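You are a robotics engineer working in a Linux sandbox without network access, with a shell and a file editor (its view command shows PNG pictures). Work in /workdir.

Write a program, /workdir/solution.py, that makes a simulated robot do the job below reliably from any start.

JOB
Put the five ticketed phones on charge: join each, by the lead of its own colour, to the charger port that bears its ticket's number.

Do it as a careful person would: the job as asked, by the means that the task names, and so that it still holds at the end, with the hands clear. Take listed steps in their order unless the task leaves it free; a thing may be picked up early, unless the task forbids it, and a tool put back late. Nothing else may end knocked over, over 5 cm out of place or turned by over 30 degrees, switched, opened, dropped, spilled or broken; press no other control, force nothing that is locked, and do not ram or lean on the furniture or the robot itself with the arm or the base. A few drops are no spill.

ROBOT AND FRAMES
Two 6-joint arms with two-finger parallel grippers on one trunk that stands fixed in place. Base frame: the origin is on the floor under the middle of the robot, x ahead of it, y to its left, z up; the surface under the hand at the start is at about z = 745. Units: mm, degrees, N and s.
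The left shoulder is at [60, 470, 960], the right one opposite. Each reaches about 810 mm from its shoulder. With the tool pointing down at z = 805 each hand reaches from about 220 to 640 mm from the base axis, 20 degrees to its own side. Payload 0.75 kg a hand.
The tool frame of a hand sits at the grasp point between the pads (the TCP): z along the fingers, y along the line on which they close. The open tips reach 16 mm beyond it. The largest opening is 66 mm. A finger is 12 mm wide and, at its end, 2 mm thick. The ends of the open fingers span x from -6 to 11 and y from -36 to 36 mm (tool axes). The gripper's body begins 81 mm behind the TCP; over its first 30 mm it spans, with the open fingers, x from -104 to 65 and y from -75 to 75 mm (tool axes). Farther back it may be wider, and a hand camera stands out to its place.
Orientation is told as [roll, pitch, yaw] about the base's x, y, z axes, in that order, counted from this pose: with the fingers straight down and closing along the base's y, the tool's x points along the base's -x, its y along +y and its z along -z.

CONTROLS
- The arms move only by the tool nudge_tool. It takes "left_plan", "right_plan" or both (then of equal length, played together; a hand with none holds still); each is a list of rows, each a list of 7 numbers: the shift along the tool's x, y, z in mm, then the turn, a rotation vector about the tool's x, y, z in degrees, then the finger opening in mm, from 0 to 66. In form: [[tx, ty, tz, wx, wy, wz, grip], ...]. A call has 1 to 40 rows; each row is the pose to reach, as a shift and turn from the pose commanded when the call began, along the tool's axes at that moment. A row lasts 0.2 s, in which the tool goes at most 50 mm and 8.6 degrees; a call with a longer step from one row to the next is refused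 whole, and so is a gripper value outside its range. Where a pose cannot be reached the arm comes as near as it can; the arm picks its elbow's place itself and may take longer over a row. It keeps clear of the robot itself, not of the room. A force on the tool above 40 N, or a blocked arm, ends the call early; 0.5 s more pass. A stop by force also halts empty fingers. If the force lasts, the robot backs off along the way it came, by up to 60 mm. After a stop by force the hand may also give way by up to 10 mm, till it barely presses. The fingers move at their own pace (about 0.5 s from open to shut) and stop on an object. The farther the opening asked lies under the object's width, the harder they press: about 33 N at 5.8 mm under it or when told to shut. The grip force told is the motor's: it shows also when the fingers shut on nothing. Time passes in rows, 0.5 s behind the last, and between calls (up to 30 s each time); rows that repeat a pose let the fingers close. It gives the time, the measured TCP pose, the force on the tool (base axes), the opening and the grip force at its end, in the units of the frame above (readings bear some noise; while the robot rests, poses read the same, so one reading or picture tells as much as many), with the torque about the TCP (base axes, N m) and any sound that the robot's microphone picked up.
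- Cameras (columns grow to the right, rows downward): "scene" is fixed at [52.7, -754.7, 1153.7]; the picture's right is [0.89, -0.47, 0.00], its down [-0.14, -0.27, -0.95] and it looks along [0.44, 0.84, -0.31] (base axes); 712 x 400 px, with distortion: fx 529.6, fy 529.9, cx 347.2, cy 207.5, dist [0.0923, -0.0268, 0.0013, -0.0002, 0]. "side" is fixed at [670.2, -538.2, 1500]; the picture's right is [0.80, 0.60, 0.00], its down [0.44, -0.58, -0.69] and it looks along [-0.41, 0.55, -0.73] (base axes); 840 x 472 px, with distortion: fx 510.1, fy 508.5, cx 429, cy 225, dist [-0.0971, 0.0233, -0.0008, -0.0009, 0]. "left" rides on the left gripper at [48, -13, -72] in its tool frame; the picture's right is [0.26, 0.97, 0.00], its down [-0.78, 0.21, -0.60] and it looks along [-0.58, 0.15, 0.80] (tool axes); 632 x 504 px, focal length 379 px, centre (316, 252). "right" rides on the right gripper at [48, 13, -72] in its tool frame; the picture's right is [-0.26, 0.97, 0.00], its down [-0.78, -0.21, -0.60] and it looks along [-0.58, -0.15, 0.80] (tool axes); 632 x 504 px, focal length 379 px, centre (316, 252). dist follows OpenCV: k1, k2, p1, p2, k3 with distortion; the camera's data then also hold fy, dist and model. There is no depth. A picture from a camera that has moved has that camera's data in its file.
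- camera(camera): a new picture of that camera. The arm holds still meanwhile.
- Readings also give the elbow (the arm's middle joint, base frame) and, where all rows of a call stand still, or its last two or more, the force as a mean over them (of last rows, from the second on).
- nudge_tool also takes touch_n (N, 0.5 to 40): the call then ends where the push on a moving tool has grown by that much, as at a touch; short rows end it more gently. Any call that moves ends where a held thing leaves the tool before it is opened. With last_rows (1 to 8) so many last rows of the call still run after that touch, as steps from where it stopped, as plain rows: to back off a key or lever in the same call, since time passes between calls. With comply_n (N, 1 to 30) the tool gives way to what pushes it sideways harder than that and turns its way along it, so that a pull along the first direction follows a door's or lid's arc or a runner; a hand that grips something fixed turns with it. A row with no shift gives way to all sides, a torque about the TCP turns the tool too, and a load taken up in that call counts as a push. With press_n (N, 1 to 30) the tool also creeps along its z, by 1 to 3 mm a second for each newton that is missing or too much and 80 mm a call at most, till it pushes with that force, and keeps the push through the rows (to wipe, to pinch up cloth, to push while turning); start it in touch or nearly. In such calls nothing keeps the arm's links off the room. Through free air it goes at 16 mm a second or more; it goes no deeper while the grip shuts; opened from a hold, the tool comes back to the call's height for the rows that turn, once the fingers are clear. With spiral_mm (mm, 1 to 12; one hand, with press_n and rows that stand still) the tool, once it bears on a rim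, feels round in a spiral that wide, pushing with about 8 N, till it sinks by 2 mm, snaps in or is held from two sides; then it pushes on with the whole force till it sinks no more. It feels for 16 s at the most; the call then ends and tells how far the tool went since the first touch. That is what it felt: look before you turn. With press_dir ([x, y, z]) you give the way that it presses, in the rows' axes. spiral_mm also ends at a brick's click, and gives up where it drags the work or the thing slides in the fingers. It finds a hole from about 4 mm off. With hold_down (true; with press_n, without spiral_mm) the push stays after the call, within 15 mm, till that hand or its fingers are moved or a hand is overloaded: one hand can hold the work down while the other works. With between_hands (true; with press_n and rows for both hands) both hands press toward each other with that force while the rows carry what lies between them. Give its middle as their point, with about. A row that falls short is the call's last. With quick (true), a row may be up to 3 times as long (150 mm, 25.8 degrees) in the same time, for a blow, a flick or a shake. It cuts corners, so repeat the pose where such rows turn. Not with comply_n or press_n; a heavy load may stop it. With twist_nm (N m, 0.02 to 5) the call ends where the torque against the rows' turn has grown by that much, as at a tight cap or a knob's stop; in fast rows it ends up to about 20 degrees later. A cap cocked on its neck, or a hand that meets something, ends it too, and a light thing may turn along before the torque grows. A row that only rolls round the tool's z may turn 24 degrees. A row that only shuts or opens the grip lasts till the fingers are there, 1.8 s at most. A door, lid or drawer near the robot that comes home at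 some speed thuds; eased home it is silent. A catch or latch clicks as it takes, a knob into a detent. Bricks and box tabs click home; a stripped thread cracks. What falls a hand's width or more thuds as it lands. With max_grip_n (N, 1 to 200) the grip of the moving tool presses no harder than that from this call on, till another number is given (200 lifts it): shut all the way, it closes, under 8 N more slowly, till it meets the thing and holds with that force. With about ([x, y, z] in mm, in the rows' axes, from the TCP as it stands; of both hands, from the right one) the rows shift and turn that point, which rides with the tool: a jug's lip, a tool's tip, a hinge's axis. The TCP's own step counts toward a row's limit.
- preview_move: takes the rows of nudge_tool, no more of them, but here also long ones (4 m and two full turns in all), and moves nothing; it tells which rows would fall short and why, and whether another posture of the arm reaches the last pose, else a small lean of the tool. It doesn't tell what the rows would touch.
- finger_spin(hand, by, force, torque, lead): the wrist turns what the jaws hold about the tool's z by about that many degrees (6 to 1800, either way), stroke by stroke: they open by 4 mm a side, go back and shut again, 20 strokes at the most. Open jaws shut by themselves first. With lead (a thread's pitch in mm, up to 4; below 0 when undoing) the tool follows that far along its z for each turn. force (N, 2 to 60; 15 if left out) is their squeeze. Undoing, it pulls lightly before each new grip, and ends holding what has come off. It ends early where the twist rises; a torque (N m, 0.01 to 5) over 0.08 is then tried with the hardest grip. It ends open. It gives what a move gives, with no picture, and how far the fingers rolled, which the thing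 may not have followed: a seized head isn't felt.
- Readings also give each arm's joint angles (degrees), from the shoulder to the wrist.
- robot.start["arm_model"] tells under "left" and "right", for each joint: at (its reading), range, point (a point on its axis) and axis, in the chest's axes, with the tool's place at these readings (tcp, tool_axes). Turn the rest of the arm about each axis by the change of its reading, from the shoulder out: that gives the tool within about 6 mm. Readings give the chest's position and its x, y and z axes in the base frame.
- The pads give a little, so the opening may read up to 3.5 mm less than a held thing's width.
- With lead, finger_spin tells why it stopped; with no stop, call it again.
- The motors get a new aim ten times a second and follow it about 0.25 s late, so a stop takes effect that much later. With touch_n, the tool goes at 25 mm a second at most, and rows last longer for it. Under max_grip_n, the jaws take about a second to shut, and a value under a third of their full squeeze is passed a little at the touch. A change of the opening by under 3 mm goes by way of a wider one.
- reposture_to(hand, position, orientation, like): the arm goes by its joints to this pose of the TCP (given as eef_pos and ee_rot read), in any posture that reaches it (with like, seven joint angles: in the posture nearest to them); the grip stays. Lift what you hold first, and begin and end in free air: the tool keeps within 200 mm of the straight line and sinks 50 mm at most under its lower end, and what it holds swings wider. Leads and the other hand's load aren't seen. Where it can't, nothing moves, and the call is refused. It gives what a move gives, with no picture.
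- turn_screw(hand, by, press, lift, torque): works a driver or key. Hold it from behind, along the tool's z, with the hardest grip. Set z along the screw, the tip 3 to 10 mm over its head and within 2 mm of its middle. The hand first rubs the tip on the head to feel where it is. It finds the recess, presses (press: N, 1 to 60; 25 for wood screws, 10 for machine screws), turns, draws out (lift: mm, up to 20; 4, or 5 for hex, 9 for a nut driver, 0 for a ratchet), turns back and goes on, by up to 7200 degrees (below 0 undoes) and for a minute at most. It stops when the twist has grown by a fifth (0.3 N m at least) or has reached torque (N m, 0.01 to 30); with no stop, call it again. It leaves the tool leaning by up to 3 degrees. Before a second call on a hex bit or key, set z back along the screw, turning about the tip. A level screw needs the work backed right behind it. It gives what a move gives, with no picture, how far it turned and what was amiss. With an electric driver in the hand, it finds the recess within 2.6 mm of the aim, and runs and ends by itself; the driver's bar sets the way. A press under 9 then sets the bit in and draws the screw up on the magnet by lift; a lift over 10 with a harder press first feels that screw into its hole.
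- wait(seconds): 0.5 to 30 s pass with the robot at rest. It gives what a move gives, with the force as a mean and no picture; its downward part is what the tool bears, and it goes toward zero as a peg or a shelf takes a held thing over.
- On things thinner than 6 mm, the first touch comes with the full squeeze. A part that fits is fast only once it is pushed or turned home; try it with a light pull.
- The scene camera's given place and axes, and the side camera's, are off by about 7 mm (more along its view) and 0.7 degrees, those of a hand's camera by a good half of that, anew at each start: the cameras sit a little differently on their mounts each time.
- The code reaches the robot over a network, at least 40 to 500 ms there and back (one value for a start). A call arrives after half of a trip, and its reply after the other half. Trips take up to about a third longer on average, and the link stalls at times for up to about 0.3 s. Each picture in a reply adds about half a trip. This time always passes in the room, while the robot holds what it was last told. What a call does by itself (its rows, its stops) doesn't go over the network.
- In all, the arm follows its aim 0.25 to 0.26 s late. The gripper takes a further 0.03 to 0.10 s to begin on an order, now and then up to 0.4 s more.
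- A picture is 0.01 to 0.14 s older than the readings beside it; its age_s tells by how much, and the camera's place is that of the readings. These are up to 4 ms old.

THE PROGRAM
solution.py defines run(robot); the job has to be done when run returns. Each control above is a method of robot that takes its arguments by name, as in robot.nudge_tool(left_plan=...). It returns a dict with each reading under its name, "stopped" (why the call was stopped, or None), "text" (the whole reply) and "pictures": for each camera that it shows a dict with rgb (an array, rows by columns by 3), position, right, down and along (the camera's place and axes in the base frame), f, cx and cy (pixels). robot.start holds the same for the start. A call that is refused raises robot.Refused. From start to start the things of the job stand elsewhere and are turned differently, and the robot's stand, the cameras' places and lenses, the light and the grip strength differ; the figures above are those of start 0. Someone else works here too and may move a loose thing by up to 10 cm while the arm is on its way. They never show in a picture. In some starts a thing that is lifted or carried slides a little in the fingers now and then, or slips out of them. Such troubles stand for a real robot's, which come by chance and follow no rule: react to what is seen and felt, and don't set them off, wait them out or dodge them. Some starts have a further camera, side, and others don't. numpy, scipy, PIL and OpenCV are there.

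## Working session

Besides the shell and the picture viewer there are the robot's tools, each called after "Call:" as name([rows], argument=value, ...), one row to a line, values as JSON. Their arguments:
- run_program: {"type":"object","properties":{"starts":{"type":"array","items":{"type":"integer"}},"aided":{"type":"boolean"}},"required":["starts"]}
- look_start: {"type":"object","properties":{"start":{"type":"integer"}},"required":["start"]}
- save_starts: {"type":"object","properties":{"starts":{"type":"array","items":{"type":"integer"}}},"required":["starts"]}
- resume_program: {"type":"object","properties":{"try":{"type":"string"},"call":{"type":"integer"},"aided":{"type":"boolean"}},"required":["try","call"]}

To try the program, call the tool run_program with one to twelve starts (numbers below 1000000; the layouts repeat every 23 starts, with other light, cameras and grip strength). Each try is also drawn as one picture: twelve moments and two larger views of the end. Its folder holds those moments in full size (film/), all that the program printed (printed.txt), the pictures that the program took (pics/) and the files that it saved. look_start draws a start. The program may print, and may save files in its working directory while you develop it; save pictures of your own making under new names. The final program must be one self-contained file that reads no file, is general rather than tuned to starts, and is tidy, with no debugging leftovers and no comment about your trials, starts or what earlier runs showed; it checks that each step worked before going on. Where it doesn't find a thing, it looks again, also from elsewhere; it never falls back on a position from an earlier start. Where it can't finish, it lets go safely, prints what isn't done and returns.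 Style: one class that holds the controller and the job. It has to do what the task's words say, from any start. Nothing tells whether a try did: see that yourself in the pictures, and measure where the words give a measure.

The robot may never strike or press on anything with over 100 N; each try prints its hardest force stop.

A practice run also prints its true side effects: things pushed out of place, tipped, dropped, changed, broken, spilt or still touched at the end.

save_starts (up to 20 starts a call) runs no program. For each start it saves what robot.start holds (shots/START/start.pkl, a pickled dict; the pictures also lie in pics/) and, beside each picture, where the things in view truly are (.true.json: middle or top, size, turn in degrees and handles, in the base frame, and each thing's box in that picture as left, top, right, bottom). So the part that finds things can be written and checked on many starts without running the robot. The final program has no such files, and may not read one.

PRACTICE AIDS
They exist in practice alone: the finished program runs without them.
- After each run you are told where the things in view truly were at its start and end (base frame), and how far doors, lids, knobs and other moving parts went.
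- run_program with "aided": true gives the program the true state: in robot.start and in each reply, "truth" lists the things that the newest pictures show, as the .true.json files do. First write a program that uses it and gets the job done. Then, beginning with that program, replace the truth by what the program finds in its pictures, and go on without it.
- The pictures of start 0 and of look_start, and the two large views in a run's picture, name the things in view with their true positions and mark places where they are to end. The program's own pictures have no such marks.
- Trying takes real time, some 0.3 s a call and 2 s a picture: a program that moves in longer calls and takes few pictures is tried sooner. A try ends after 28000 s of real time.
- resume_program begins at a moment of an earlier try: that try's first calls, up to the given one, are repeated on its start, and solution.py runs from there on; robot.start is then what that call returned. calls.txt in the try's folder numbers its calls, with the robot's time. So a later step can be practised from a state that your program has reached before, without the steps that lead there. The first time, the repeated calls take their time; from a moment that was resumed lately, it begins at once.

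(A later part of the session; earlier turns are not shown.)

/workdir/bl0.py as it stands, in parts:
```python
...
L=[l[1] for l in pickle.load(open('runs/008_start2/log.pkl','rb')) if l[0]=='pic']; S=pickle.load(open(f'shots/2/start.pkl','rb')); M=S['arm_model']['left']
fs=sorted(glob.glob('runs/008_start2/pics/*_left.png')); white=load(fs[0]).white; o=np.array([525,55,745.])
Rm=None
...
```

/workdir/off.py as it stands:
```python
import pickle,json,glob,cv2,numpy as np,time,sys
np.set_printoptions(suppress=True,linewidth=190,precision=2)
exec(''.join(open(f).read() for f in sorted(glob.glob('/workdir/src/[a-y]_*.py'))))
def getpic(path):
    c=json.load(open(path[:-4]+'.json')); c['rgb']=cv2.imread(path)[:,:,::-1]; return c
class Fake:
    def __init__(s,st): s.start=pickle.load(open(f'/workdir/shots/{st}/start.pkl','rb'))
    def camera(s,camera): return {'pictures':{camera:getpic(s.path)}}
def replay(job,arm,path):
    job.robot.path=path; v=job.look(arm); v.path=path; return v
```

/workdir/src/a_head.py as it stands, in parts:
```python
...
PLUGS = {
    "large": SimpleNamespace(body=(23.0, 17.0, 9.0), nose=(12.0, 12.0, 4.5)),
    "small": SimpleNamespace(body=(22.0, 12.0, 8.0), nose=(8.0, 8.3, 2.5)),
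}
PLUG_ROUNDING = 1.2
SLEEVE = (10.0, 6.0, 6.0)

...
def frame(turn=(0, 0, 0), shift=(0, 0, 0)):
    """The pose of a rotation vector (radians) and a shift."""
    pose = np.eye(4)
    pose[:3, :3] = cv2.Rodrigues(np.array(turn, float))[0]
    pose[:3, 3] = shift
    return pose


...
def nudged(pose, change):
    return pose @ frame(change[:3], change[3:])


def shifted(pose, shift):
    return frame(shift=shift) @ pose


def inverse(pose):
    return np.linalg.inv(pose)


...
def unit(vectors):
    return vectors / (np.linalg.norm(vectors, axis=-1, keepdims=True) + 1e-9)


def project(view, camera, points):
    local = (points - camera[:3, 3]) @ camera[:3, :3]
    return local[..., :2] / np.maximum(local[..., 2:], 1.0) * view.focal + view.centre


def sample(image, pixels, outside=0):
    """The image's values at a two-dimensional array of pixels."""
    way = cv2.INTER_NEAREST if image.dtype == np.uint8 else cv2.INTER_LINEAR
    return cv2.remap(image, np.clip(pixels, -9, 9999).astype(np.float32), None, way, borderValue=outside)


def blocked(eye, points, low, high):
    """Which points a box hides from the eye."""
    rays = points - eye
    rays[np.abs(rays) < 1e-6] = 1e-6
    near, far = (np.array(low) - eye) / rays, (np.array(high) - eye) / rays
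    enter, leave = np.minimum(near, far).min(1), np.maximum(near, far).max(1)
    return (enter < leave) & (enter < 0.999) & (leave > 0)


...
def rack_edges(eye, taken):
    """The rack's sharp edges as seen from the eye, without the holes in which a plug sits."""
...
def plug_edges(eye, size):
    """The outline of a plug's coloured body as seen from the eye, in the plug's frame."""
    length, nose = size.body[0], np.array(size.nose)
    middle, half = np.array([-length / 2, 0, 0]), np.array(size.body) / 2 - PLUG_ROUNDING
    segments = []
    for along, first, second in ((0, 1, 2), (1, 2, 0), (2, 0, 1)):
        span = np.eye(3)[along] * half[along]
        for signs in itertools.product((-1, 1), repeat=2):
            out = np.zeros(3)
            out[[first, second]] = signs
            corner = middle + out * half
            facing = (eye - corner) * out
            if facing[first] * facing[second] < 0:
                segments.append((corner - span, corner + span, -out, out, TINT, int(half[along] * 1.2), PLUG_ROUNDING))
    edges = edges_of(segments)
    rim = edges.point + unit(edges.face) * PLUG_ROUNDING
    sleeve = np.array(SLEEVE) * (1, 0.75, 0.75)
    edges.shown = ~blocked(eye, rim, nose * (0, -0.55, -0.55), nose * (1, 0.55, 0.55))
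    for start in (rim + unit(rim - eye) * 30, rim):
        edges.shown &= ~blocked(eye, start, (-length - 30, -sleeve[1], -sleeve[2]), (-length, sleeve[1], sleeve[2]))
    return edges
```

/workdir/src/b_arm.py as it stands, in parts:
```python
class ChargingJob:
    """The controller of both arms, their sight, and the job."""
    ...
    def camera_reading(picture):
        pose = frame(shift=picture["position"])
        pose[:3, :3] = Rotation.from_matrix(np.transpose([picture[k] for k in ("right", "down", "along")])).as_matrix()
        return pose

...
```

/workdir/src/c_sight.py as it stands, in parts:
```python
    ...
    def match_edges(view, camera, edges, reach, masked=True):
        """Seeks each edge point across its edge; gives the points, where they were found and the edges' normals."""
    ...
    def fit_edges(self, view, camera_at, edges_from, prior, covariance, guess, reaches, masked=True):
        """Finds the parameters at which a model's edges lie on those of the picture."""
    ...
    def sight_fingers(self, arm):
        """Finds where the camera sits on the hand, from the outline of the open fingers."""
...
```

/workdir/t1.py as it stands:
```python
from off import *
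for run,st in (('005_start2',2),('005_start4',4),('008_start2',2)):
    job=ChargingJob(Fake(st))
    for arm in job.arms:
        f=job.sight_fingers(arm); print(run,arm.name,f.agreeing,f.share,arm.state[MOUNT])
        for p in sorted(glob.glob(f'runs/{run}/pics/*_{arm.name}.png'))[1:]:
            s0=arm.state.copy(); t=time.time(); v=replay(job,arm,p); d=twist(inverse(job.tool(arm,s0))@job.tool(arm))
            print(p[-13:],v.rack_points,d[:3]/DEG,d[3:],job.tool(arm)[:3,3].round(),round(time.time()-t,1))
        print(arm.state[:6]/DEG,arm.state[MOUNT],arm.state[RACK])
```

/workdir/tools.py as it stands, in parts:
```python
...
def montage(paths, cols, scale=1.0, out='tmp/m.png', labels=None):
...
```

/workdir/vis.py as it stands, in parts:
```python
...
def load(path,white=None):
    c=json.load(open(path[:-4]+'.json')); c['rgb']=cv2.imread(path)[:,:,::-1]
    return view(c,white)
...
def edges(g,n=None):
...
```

```bash
cd /workdir && cat >> off.py <<'E'
from tools import montage,zoom
def dots(im,v,cam,P,col,s=1,r=1):
    for u in project(v,cam,np.array(P,float)):
        if np.abs(u).max()<3000: cv2.circle(im,tuple(int(round(x)) for x in (u+.5)*s-.5),r,col,-1)
    return im
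def raw(v,s=1): return cv2.resize(cv2.imread(v.path),None,fx=s,fy=s,interpolation=cv2.INTER_CUBIC)
PAL=np.array([(0,0,0),(200,200,200),(40,80,120),(255,0,255),(0,100,0)],np.uint8)
E
cat > t2.py <<'E'
from off import *
job=ChargingJob(Fake(2)); arm=job.arms[0]; job.sight_fingers(arm)
of=job.fit_edges
def fe(view,ca,ef,prior,cov,guess,reaches,**k):
    r=of(view,ca,ef,prior,cov,guess,reaches,**k); print(r.agreeing,r.share,reaches); job.dbg=(ca(guess),ca(r.value)); return r
job.fit_edges=fe
ims=[]
for p in sorted(glob.glob('runs/005_start2/pics/*_left.png'))[1:3]:
    v=replay(job,arm,p); ims.append(PAL[v.classes])
    for c in job.dbg:
        e=rack_edges(c[:3,3],set()); ims.append(dots(raw(v),v,c,e.point[e.shown],(0,255,0)))
montage(ims,3,0.8)
E
python t2.py
```

```text
0 0.0 [10, 7, 4, 3, 2, 2]
0 0.0 [10, 7, 4, 3, 2, 2]
```

View /workdir/tmp/m.png

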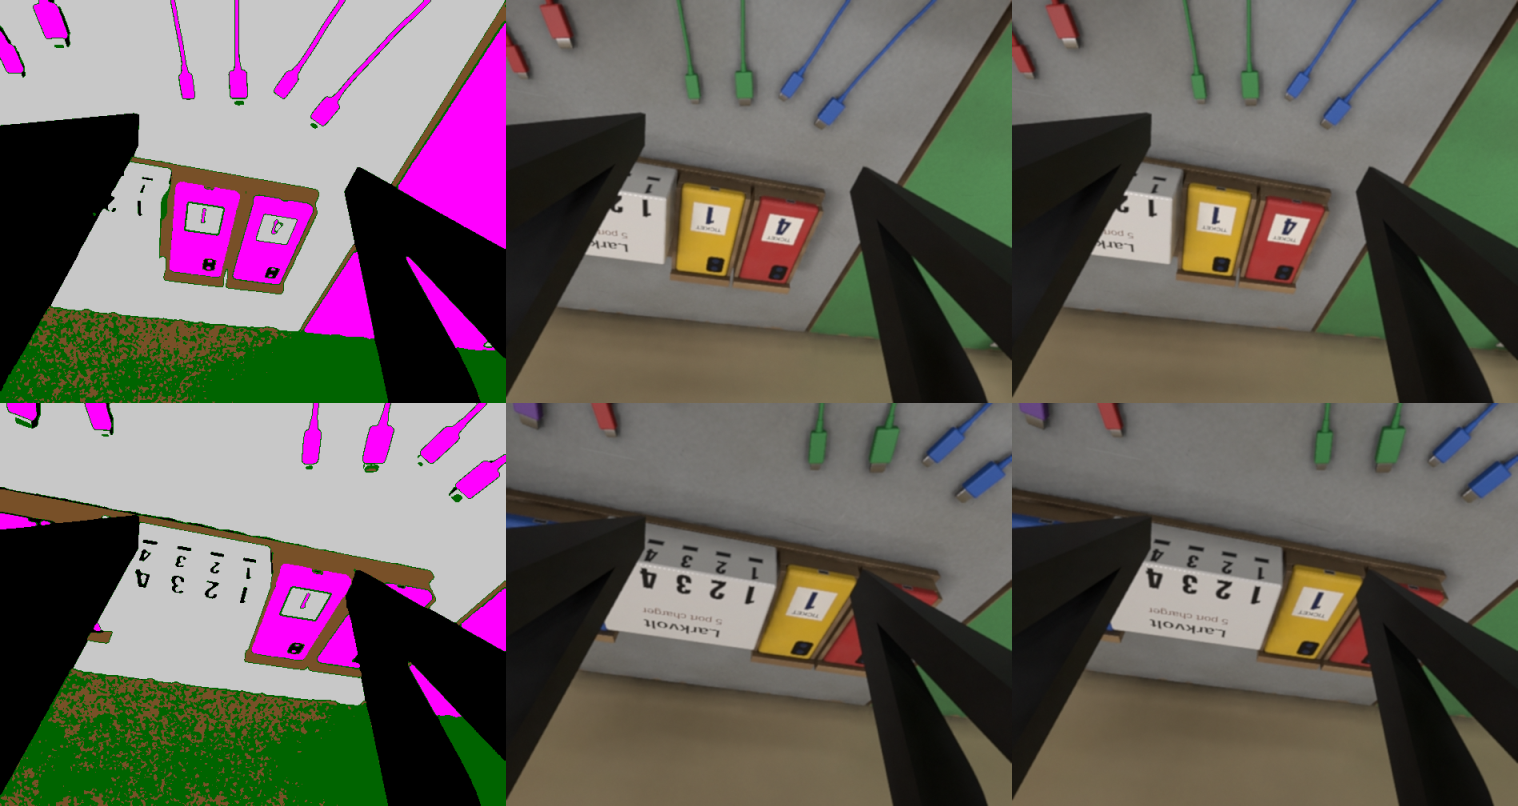

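```bash
cd /workdir && cat >> t2.py <<'E'
c=job.dbg[1]; print(c, job.camera_reading(getpic(p)), arm.mount); e=rack_edges(c[:3,3],set()); print(e.shown.sum(), e.point[:3], project(v,c,e.point[:3]))
E
python t2.py
```

```text
0 0.0 [10, 7, 4, 3, 2, 2]
0 0.0 [10, 7, 4, 3, 2, 2]
[[  -0.25    0.67    0.7  -186.03]
 [   0.97    0.2     0.15   13.23]
 [  -0.04    0.72   -0.69  261.18]
 [   0.      0.      0.      1.  ]] [[  -0.25    0.67    0.7   336.  ]
 [   0.97    0.2     0.15   91.2 ]
 [  -0.04    0.72   -0.7  1013.5 ]
 [   0.      0.      0.      1.  ]] [[  0.26  -0.78  -0.58  48.73]
 [  0.97   0.21   0.15 -12.74]
 [  0.    -0.6    0.8  -72.74]
 [  0.     0.     0.     1.  ]]
0 [[ 0.   -3.54 37.06]
 [ 0.   -1.18 37.06]
 [ 0.    1.18 37.06]] [[243.57 198.24]
 [246.71 198.93]
 [249.84 199.62]]
```

```bash
cd /workdir && sed -i 's/np.minimum(near, far).min(1), np.maximum(near, far).max(1)/np.minimum(near, far).max(1), np.maximum(near, far).min(1)/' src/a_head.py && python t1.py | cut -c1-110 | awk 'NR<50 || NR>112'
```

```text
005_start2 left 56 0.7 [-0.    0.    0.    1.52 -2.85  7.49]
/003_left.png 84 [-0.72 -2.02  2.65] [-5.44 24.65 -4.82] [-160.  143.  257.] 2.1
/006_left.png 140 [-0.07 -0.36 -0.02] [ 1.91 -2.68  0.89] [-127.   44.  210.] 0.3
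/008_left.png 176 [ 0.05 -0.17  0.08] [ 0.15 -0.81 -0.28] [-129.  -41.  183.] 0.3
/010_left.png 103 [-0.02  0.15  0.27] [ 2.99  0.33 -0.5 ] [-107.  135.  137.] 0.3
/013_left.png 65 [-0.18 -0.1   0.08] [-0.07  0.65  0.42] [-88. 212. 108.] 0.3
/015_left.png 66 [-0.02 -0.02 -0.01] [ 0.54 -0.06  0.41] [-60. 152.  81.] 0.3
/018_left.png 58 [-0.05 -0.02 -0.09] [ 0.56 -0.39  0.01] [-39.  75.  73.] 0.3
/020_left.png 52 [ 0.06 -0.1  -0.07] [-0.35 -0.21 -0.13] [-59.  24.  73.] 0.4
/022_left.png 53 [ 0.08 -0.02 -0.1 ] [-0.07 -0.01 -0.49] [-71. -29.  72.] 0.4
/025_left.png 74 [-0.01 -0.03 -0.05] [ 0.   -0.1  -0.56] [-84. -68.  84.] 0.3
/027_left.png 95 [ 0.13 -0.   -0.02] [-0.88 -0.12  0.28] [-103.  -39.  103.] 0.4
/029_left.png 73 [-0.14  0.03  0.16] [0.8  0.32 0.19] [-81.  32.  83.] 0.3
/032_left.png 73 [ 0.01 -0.01 -0.04] [-0.39  0.56  0.65] [-87.  59. 138.] 0.3
/034_left.png 60 [-0.04 -0.07  0.01] [0.64 0.42 0.51] [-42. 136. 112.] 0.3
/036_left.png 58 [ 0.25 -0.23 -0.06] [-0.29 -1.56 -1.34] [-150.   75.   66.] 0.4
/039_left.png 83 [-0.23  0.    0.  ] [-0.16  0.59  0.09] [-133.  179.   56.] 0.3
/041_left.png 77 [-0.06  0.05  0.01] [ 0.65 -0.24 -0.25] [-128.  -16.   64.] 0.4
/044_left.png 147 [ 0.03  0.02 -0.06] [-0.53  0.98  0.97] [-87.  52. 156.] 0.4
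/046_left.png 149 [0.02 0.03 0.03] [-0.18  0.03 -0.1 ] [-87.  52. 156.] 0.3
/048_left.png 149 [ 0.    0.01 -0.01] [-0.04 -0.04 -0.06] [-88.  53. 156.] 0.3
/051_left.png 149 [ 0.    0.01 -0.  ] [-0.   -0.05  0.01] [-88.  53. 156.] 0.3
/053_left.png 142 [-0.01  0.   -0.  ] [-0.05  0.01 -0.02] [-87.  53. 156.] 0.3
[ 0.96 -0.06  0.01 -2.97 -1.38 -0.53] [ 0.    0.    0.    1.6  -2.51  7.46] [529.4   58.32 743.6    0.01]
005_start2 right 70 0.875 [ 0.    0.   -0.   -2.87  2.74  3.01]
057_right.png 100 [ 1.36 -1.69  2.61] [-3.43 26.13 -0.16] [-164. -256.  256.] 1.9
059_right.png 126 [-0.25 -0.1   0.05] [4.81 1.65 0.12] [-126. -154.  209.] 0.3
061_right.png 174 [-0.05  0.02 -0.01] [ 0.34  0.79 -0.17] [-126.  -73.  178.] 0.2
064_right.png 105 [ 0.03 -0.14  0.14] [-1.24 -0.21  0.07] [-104. -249.  133.] 0.2
066_right.png 57 [-0.06 -0.   -0.04] [-0.01  0.28 -0.37] [ -86. -324.  103.] 0.3
068_right.png 71 [0.05 0.1  0.04] [-0.44 -0.08 -0.  ] [ -57. -268.   76.] 0.3
071_right.png 70 [-0.06  0.03 -0.05] [-0.51 -0.28 -0.01] [ -35. -189.   68.] 0.3
073_right.png 77 [-0.03  0.08 -0.05] [0.29 0.07 0.12] [ -54. -139.   69.] 0.3
075_right.png 69 [ 0.05  0.04 -0.05] [ 0.09 -0.12  0.  ] [-66. -87.  68.] 0.3
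078_right.png 85 [ 0.01 -0.05  0.04] [-0.27  0.06  0.13] [-76. -48.  78.] 0.3
080_right.png 105 [0.03 0.02 0.01] [0.34 0.2  0.02] [-96. -76.  97.] 0.2
082_right.png 109 [ 0.   -0.03  0.04] [-0.34 -0.4  -0.  ] [ -76. -147.   80.] 0.2
085_right.png 101 [-0.01 -0.05 -0.01] [0.32 0.35 0.27] [ -86. -171.  135.] 0.2
087_right.png 84 [-0.03 -0.09  0.04] [ 0.01  0.23 -0.3 ] [ -43. -252.  108.] 0.2
089_right.png 73 [ 0.06  0.15 -0.  ] [-0.06 -0.68 -0.19] [-142. -192.   64.] 0.2
092_right.png 114 [-0.09  0.07 -0.05] [-0.41  0.63 -0.22] [-127. -293.   54.] 0.2
094_right.png 120 [-0.03 -0.    0.02] [-0.09 -0.6   0.34] [-123. -100.   59.] 0.3
097_right.png 146 [ 0.03 -0.07  0.01] [ 0.51  0.42 -0.13] [ -85. -169.  152.] 0.2
099_right.png 140 [-0.02 -0.02 -0.02] [0.13 0.2  0.01] [ -85. -169.  152.] 0.2
102_right.png 146 [ 0.01 -0.04  0.01] [-0.04 -0.05  0.05] [ -85. -169.  153.] 0.2
104_right.png 140 [ 0.01 -0.    0.  ] [0.02 0.03 0.03] [ -85. -170.  153.] 0.2
106_right.png 158 [ 0.03 -0.03  0.  ] [ 0.09 -0.08 -0.11] [ -85. -170.  152.] 0.2
[ 0.53  0.59 -0.6  -2.19 -0.16  3.57] [-0.    0.   -0.   -2.86  2.6   3.04] [527.12  52.94 743.43  -0.  ]
005_start4 left 70 0.875 [ 0.    0.    0.   -1.28  3.95  3.62]
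/055_left.png 0 [ 0. -0. -0.] [0. 0. 0.] [-95. 118.  52.] 1.5
/057_left.png 0 [ 0. -0. -0.] [ 0. -0.  0.] [-101.  123.   49.] 1.6
/060_left.png 93 [-0.28 -1.02  4.46] [10.38 11.03 -7.28] [-102.  127.   52.] 1.8
/062_left.png 72 [0.56 0.09 0.2 ] [ 0.75 -2.05 -0.58] [-102.  132.   55.] 0.3
/065_left.png 0 [-0.   -0.02 -0.02] [-0.01  0.2   0.11] [-107.  143.   65.] 0.1
/067_left.png 78 [-0.03 -0.12 -0.13] [-1.51  1.24  0.49] [-87.  89.  62.] 0.4
/070_left.png 37 [-0.05 -0.11  0.02] [-0.06 -0.15 -0.01] [-90.  92.  55.] 0.3
/072_left.png 87 [ 0.15 -0.06 -0.07] [ 0.51 -0.5   0.15] [-90.  78.  50.] 0.3
/075_left.png 66 [-0.22 -0.02 -0.04] [ 0.09 -0.07 -0.46] [-90.  83.  55.] 0.2
/077_left.png 23 [-0.06  0.08  0.02] [-0.02  0.44  0.24] [-96.  94.  65.] 0.3
[ 1.27  0.15  0.17 -2.77 -1.43 -0.32] [-0.    0.    0.    1.63 -2.8   7.49] [527.3   57.43 741.37   0.01]
008_start2 right 70 0.875 [ 0.    0.   -0.   -2.87  2.74  3.01]
[0. 0. 0. 0. 0. 0.] [ 0.    0.   -0.   -2.87  2.74  3.01] [525.  80. 745.   0.]
```

```bash
cd /workdir && python - <<'E'
import json
for t in json.load(open('shots/2/pics/000_left.true.json'))[:0]: print(t)
import glob
for f in glob.glob('shots/2/pics/*.true.json'):
    d=json.load(open(f)); d=d if isinstance(d,list) else d.get('things',d)
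    for t in d:
        if 'green' in t['name'] : print(f[-18:],t)
E
cat > t3.py <<'E'
from off import *
from scipy.optimize import least_squares
job=ChargingJob(Fake(2)); arm=job.arms[0]; job.sight_fingers(arm)
for p in sorted(glob.glob('runs/005_start2/pics/*_left.png'))[1:15]: replay(job,arm,p)
V=[replay(job,arm,p) for p in sorted(glob.glob('runs/008_start2/pics/*_left.png'))[-10:]]
print([v.rack_points for v in V])
for v in V:
    d=(v.hue-129.5)*DEG; v.channels[TINT]=np.maximum(v.channels[CHROMA]*(np.cos(d)-2*np.abs(np.sin(d))),0)/(v.channels[HIGH]+0.3)*2
ims=[]
for name,c in (('large',(419,198)),('small',(430,148))):
    size=PLUGS[name]; P=nudged(frame((0,0,13*DEG),(c[0]-525,c[1]-55,size.body[2]/2)),[0,0,0,size.body[0]/2-size.nose[0]/2,0,0])
    cov=np.diag([3*DEG]*2+[8*DEG]+[3,3,1.5])**2
    obs=[]
    for v in V:
        f=job.fit_edges(v,lambda x:inverse(nudged(P,x))@v.camera,lambda e:plug_edges(e,size),np.zeros(6),cov,np.zeros(6),(12,8,5,3,2,2))
        print(name,f.agreeing,round(f.share,2),f.value[:3]/DEG,f.value[3:],np.sqrt(np.diag(f.covariance))/([DEG]*3+[1]*3))
        cam=inverse(nudged(P,f.value))@v.camera; e=plug_edges(cam[:3,3],size); pts,hits,n,_=job.match_edges(v,cam,e,4); obs.append((v,pts,hits,n))
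        u=project(v,cam,np.array([[-8.,0,0]]))[0].astype(int)
        im=dots(raw(v,2),v,cam,pts,(0,255,255),2)
        L,W,H=size.nose; dots(im,v,cam,[(x,y,z) for x in (0,L) for y in (-W/2,W/2) for z in (-H/2,H/2)],(0,0,255),2,2)
        ims.append(cv2.getRectSubPix(im,(320,320),(float(u[0]*2),float(u[1]*2))))
    def res(x):
        r=[]
        for k,(v,pts,hits,n) in enumerate(obs):
            cam=inverse(nudged(P,[0,x[7],x[3],x[4],x[5],x[6]]))@shifted(v.camera,x[8+3*k:11+3*k])
            r.append(((project(v,cam,pts*x[:3]/size.body)-hits)*n).sum(1))
        return np.r_[np.concatenate(r),x[8:]/0.5]
    s=least_squares(res,np.r_[size.body,np.zeros(35)],loss='soft_l1',f_scale=0.5); print(name,s.x[:3],s.x[3]/DEG,s.x[4:7],s.x[7]/DEG,np.median(np.abs(s.fun)))
montage(ims,5,1)
E
python t3.py
```

```text
[np.int64(72), np.int64(12), np.int64(95), np.int64(81), 0, np.int64(71), np.int64(32), np.int64(85), np.int64(67), np.int64(18)]
large 18 0.44 [ 2.13 -0.7   0.42] [ 0.53  0.62 -1.08] [2.2  2.85 0.83 0.29 0.21 1.17]
large 30 0.65 [0.51 0.04 0.72] [-0.08 -0.1  -0.07] [2.45 2.29 0.8  0.14 0.27 0.91]
large 29 0.76 [-0.1   0.09  0.85] [ 3.04  0.12 -0.55] [2.14 2.36 0.94 0.4  0.23 0.67]
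large 17 0.42 [0.65 0.38 0.93] [2.46 1.51 0.37] [1.78 2.97 0.87 0.81 0.22 0.76]
large 29 0.63 [-0.14 -1.43 -0.2 ] [ 0.81 -0.07 -0.7 ] [2.99 2.12 1.06 0.14 0.39 0.8 ]
large 18 0.46 [-0.38 -0.8  -0.47] [ 1.27  0.61 -0.36] [2.92 2.7  1.72 0.63 0.6  0.98]
large 26 0.81 [-1.49 -0.53  0.15] [ 2.73  1.   -1.06] [2.5  2.25 1.58 0.29 0.7  1.04]
large 0 0.0 [0. 0. 0.] [0. 0. 0.] [3.  3.  8.  3.  3.  1.5]
large 20 0.56 [-2.47 -0.95 -1.29] [ 3.33  1.35 -0.68] [1.92 2.18 1.9  0.98 0.81 0.95]
large 20 0.43 [-2.2  -1.45 -0.41] [-0.02  0.5  -0.71] [2.2  2.15 1.88 0.21 1.13 1.21]
large [24.43 16.86  8.36] 0.7438318362551721 [2.29 0.3  0.21] 0.36561649324888423 0.22985396690182924
small 14 0.45 [-0.17 -0.02  0.3 ] [ 1.97 -0.65  0.24] [2.64 2.84 1.38 0.53 0.43 1.14]
small 15 0.68 [-0.12  0.09  0.73] [ 2.07 -1.8   0.2 ] [2.94 2.97 0.86 0.43 0.29 1.48]
small 21 0.68 [ 0.9  -0.54  1.63] [ 2.19 -1.03 -0.29] [2.45 2.23 2.13 0.66 0.95 1.03]
small 20 0.77 [-0.36  0.4   0.43] [ 1.44 -0.07  0.71] [2.21 2.68 1.53 0.78 0.34 0.77]
small 0 0.0 [0. 0. 0.] [0. 0. 0.] [3.  3.  8.  3.  3.  1.5]
small 18 0.55 [ 1.06 -0.13  1.  ] [ 1.67 -0.38 -0.11] [1.98 2.9  0.8  0.6  0.2  1.31]
small 17 0.5 [ 0.39 -0.09  1.17] [ 0.14 -0.45 -0.2 ] [2.53 2.65 1.18 0.17 0.41 1.28]
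small 25 0.83 [0.65 0.97 0.27] [ 1.01 -0.02  1.02] [2.54 2.58 1.04 0.52 0.31 0.83]
small 14 0.44 [ 1.67 -0.2  -0.28] [ 2.09 -0.03 -0.17] [2.2  2.8  0.86 1.01 0.21 0.97]
small 20 0.53 [-0.37 -0.07  0.64] [ 0.24 -1.34  0.48] [2.93 2.68 1.42 0.26 0.5  1.03]
small [23.37 12.01  7.93] 0.8456423574195904 [ 1.79 -0.51  0.31] -0.1958989143084373 0.2691352053367549Traceback (most recent call last):
  File "<stdin>", line 2, in <module>
KeyError: slice(None, 0, None)
```

View /workdir/tmp/m.png

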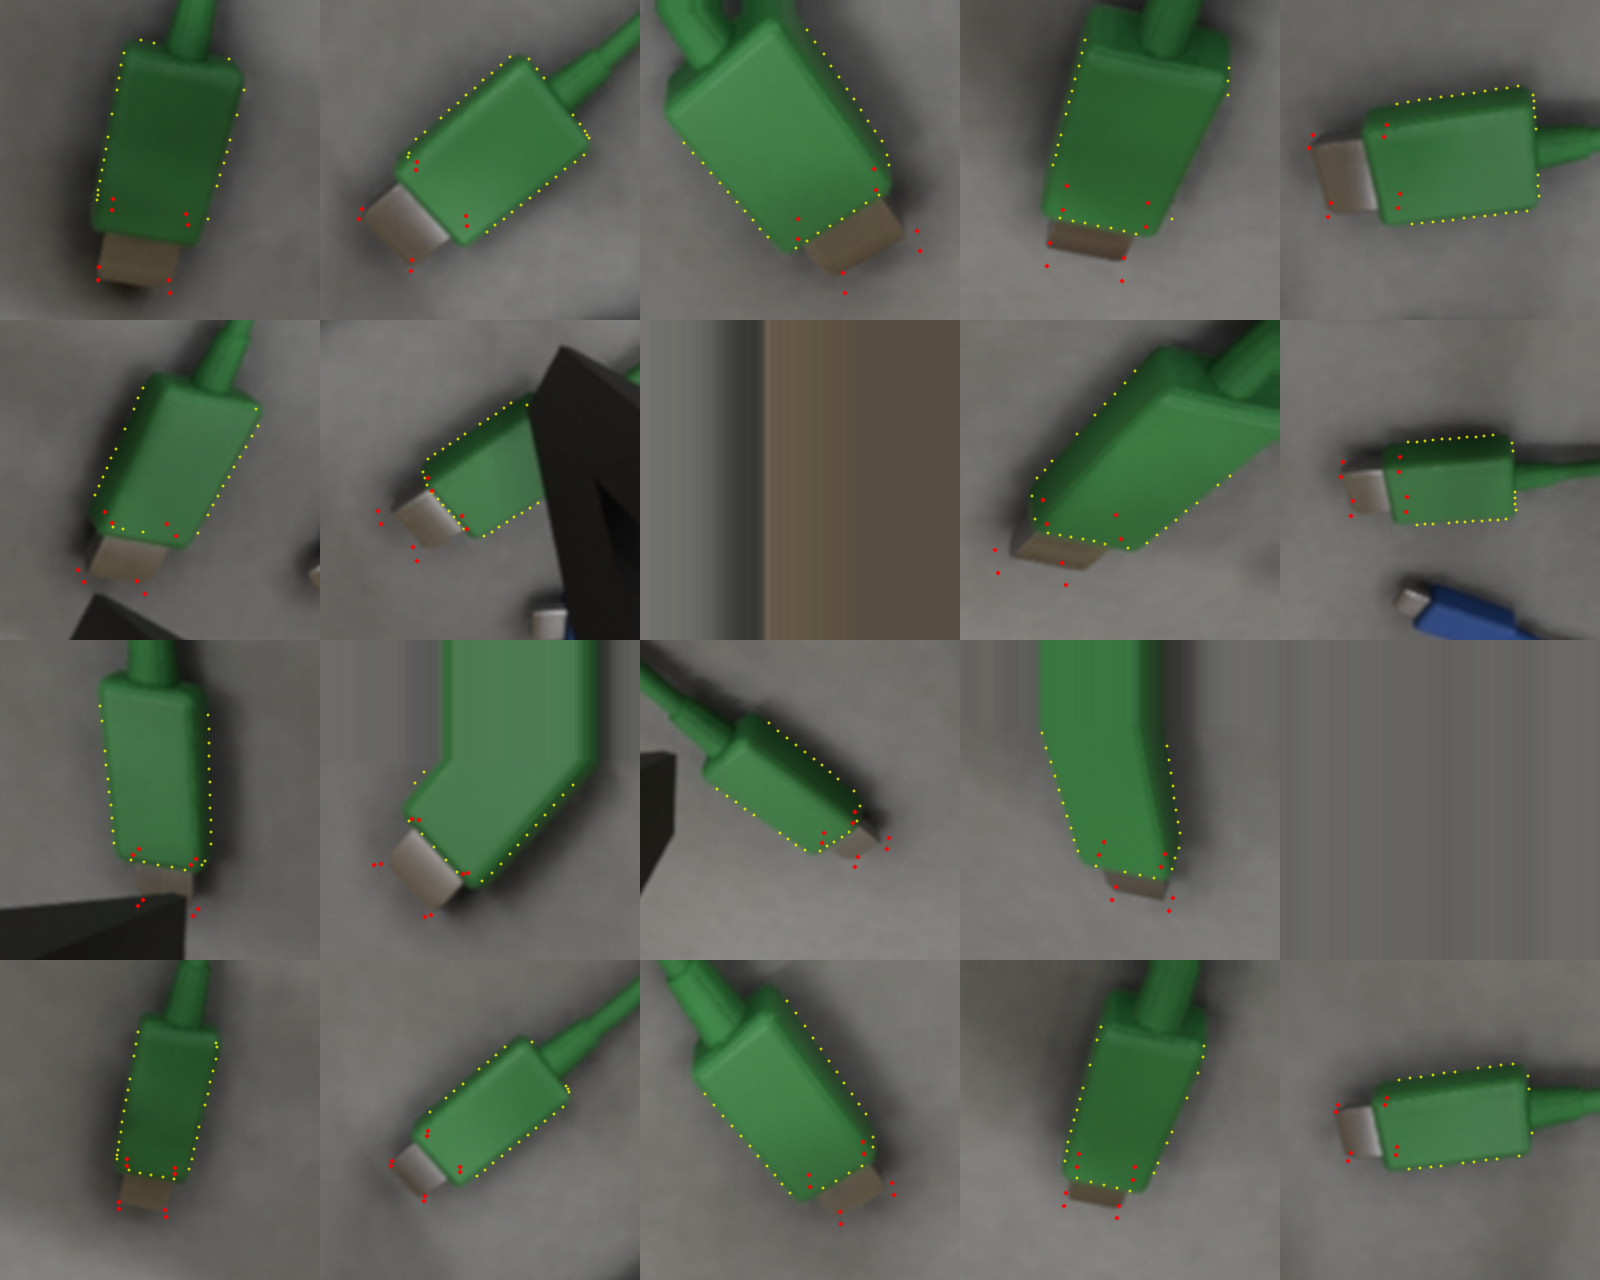

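```bash
cd /workdir && python - <<'E'
import re
s=open('src/a_head.py').read()
s=s.replace('body=(23.0, 17.0, 9.0), nose=(12.0, 12.0, 4.5)','body=(26.0, 17.0, 8.5), nose=(9.0, 12.0, 4.5)').replace('body=(22.0, 12.0, 8.0), nose=(8.0, 8.3, 2.5)','body=(24.0, 12.0, 8.0), nose=(6.0, 8.3, 2.5)')
s=s.replace("SLEEVE = (10.0, 6.0, 6.0)","SLEEVE = 3.3")
s=s.replace("    sleeve = np.array(SLEEVE) * (1, 0.75, 0.75)\n","")
s=s.replace("""    for start in (rim + unit(rim - eye) * 30, rim):
        edges.shown &= ~blocked(eye, start, (-length - 30, -sleeve[1], -sleeve[2]), (-length, sleeve[1], sleeve[2]))
""","""    beyond = rim + unit(rim - eye) * 30
    edges.shown &= ~blocked(eye, beyond, (-length - 30, -SLEEVE, -SLEEVE), (-length, SLEEVE, SLEEVE))
""")
open('src/a_head.py','w').write(s)
E
python t3.py | grep -v '^small [0-9]' ; python -c "
import json
d=json.load(open('shots/2/pics/000_left.true.json'))
for k in d: print(k, str(d[k])[:900])"
```

```text
[np.int64(72), np.int64(12), np.int64(95), np.int64(81), 0, np.int64(71), np.int64(32), np.int64(85), np.int64(67), np.int64(18)]
large 28 0.61 [ 0.97 -0.79  1.07] [ 0.49  0.9  -1.47] [1.81 2.69 0.64 0.24 0.17 0.71]
large 38 0.76 [-0.52 -0.14  0.55] [-0.12 -0.11  0.35] [2.29 2.12 0.7  0.13 0.23 0.78]
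large 32 0.78 [-0.29  0.99  0.52] [-0.07  0.25  0.03] [2.12 2.31 0.94 0.37 0.22 0.65]
large 25 0.56 [ 0.92 -1.14  0.82] [ 1.4   1.12 -0.87] [1.44 1.47 0.68 0.63 0.18 0.54]
large 33 0.66 [ 0.17 -0.59  0.15] [ 0.67 -0.28  0.07] [2.78 1.98 0.97 0.15 0.32 0.67]
large 31 0.69 [0.27 0.12 0.09] [-0.24  0.55  0.07] [2.43 2.13 1.25 0.42 0.53 0.95]
large 30 0.91 [-0.33  0.    0.53] [-0.48  0.49 -0.1 ] [2.44 2.24 1.42 0.32 0.77 1.1 ]
large 0 0.0 [0. 0. 0.] [0. 0. 0.] [3.  3.  8.  3.  3.  1.5]
large 31 0.79 [-0.29  0.78  0.55] [ 0.69  1.53 -0.58] [1.87 1.35 1.07 0.8  0.51 0.61]
large 33 0.66 [-0.54 -1.65 -0.87] [-0.1   0.54 -0.47] [1.9  1.73 1.41 0.17 0.79 0.86]
large [25.61 16.81  8.57] 0.5498264274194213 [-0.2   0.34  0.21] 0.25630877016986 0.26714380696019435
small [23.77 12.17  7.6 ] 0.7646998537174157 [ 0.08 -0.54  0.12] 0.13458178847334779 0.2698333065864237
time_s 0.0
things [{'name': 'red lead', 'centre': [301.0, -35.0, 749.0], 'corners': [[419.0, -23.0, 749.0], [377.0, 20.0, 749.0], [217.0, -43.0, 747.0], [237.0, -83.0, 749.0]], 'top_z': 751.0, 'box': [56, 0, 145, 93]}, {'name': 'large red plug', 'centre': [400.0, 25.0, 749.0], 'size': [17.0, 9.0, 35.0], 'yaw': -77.0, 'tilt': 90, 'foot_top_z': [745.0, 754.0], 'box': [135, 54, 164, 105]}, {'name': 'small red plug', 'centre': [440.0, -19.0, 749.0], 'size': [12.0, 8.0, 30.0], 'yaw': -80.0, 'tilt': 90, 'foot_top_z': [745.0, 753.0], 'box': [92, 92, 115, 133]}, {'name': 'yellow lead', 'centre': [359.0, -283.0, 747.0], 'corners': [[467.0, -299.0, 749.0], [460.0, -247.0, 749.0], [274.0, -268.0, 747.0], [282.0, -313.0, 747.0]], 'top_z': 749.0}, {'name': 'large yellow plug', 'centre': [483.0, -245.0, 749.0], 'size': [17.0, 9.0, 35.0], 'yaw': -85.0, 'tilt': 90, 'foot_top_z': [745.0, 754.0]}, {'name': 'small yellow pl
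```

View /workdir/tmp/m.png

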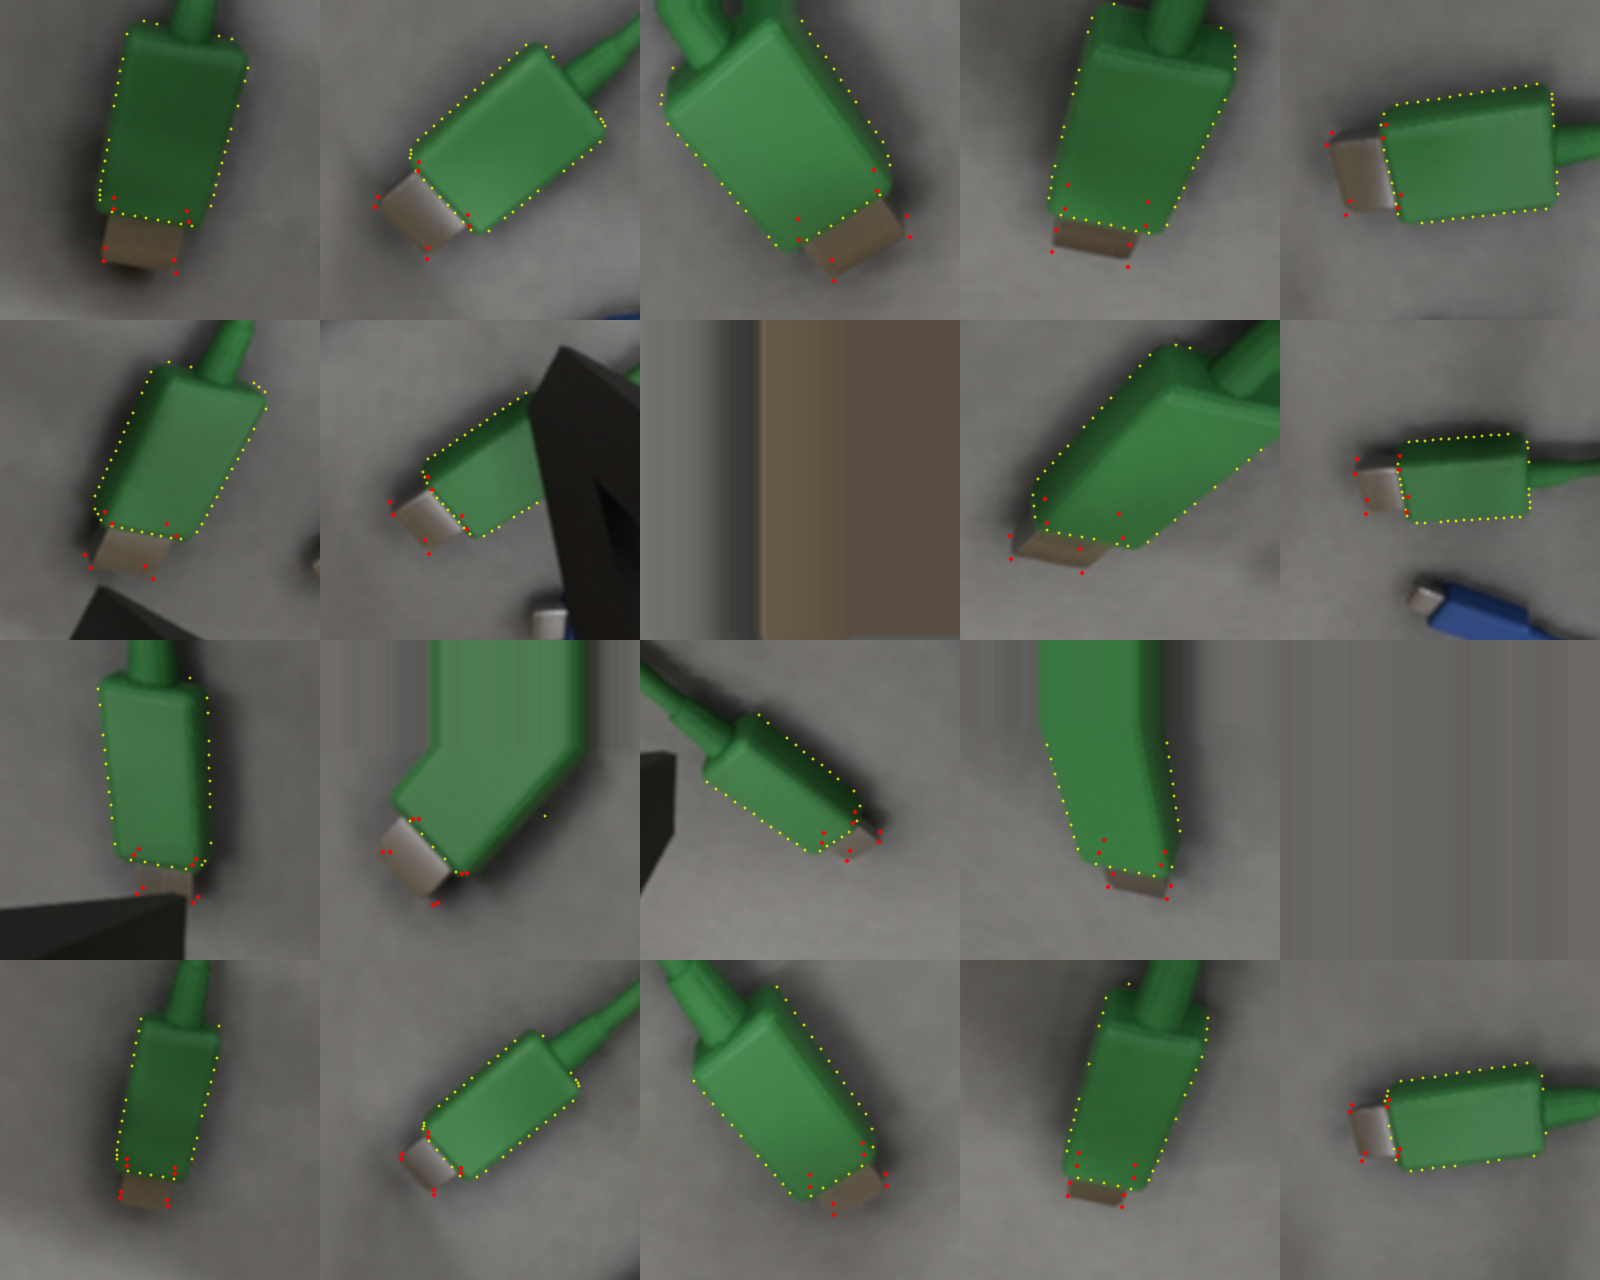

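```bash
cd /workdir && sed -i 's/body=(26.0, 17.0, 8.5), nose=(9.0/body=(25.7, 16.9, 8.6), nose=(9.0/; s/body=(24.0, 12.0, 8.0), nose=(6.0/body=(23.8, 12.1, 7.7), nose=(6.3/' src/a_head.py && cat > t4.py <<'E'
from off import *
job=ChargingJob(Fake(2)); ims=[]
for arm in job.arms:
    job.sight_fingers(arm)
    V=[replay(job,arm,p) for p in sorted(glob.glob(f'runs/005_start2/pics/*_{arm.name}.png'))[1:5]]
    for v in V[1:4]:
        row=[]
        for z,ys in ((47,np.arange(270,-360,-0.4)),(70,np.arange(270,-360,-0.4))):
            X,Y=np.meshgrid(np.arange(70 if z==47 else 45,-1,-0.4),ys,indexing='ij'); row.append(sample(np.float32(raw(v)),project(v,v.camera,np.dstack([X,Y,X*0+z]))))
        row[1][:, :475]=0; row[1][:,875:]=0; row[0][-len(row[1]):,475:875]=row[1][:,475:875]
        im=np.uint8(row[0]); 
        for x in range(0,70,10): cv2.line(im,(470,int((70-x)/.4)),(490,int((70-x)/.4)),(0,255,255))
        ims.append(im)
montage(ims,1,1)
E
python t4.py
```

```text
(no output)
```

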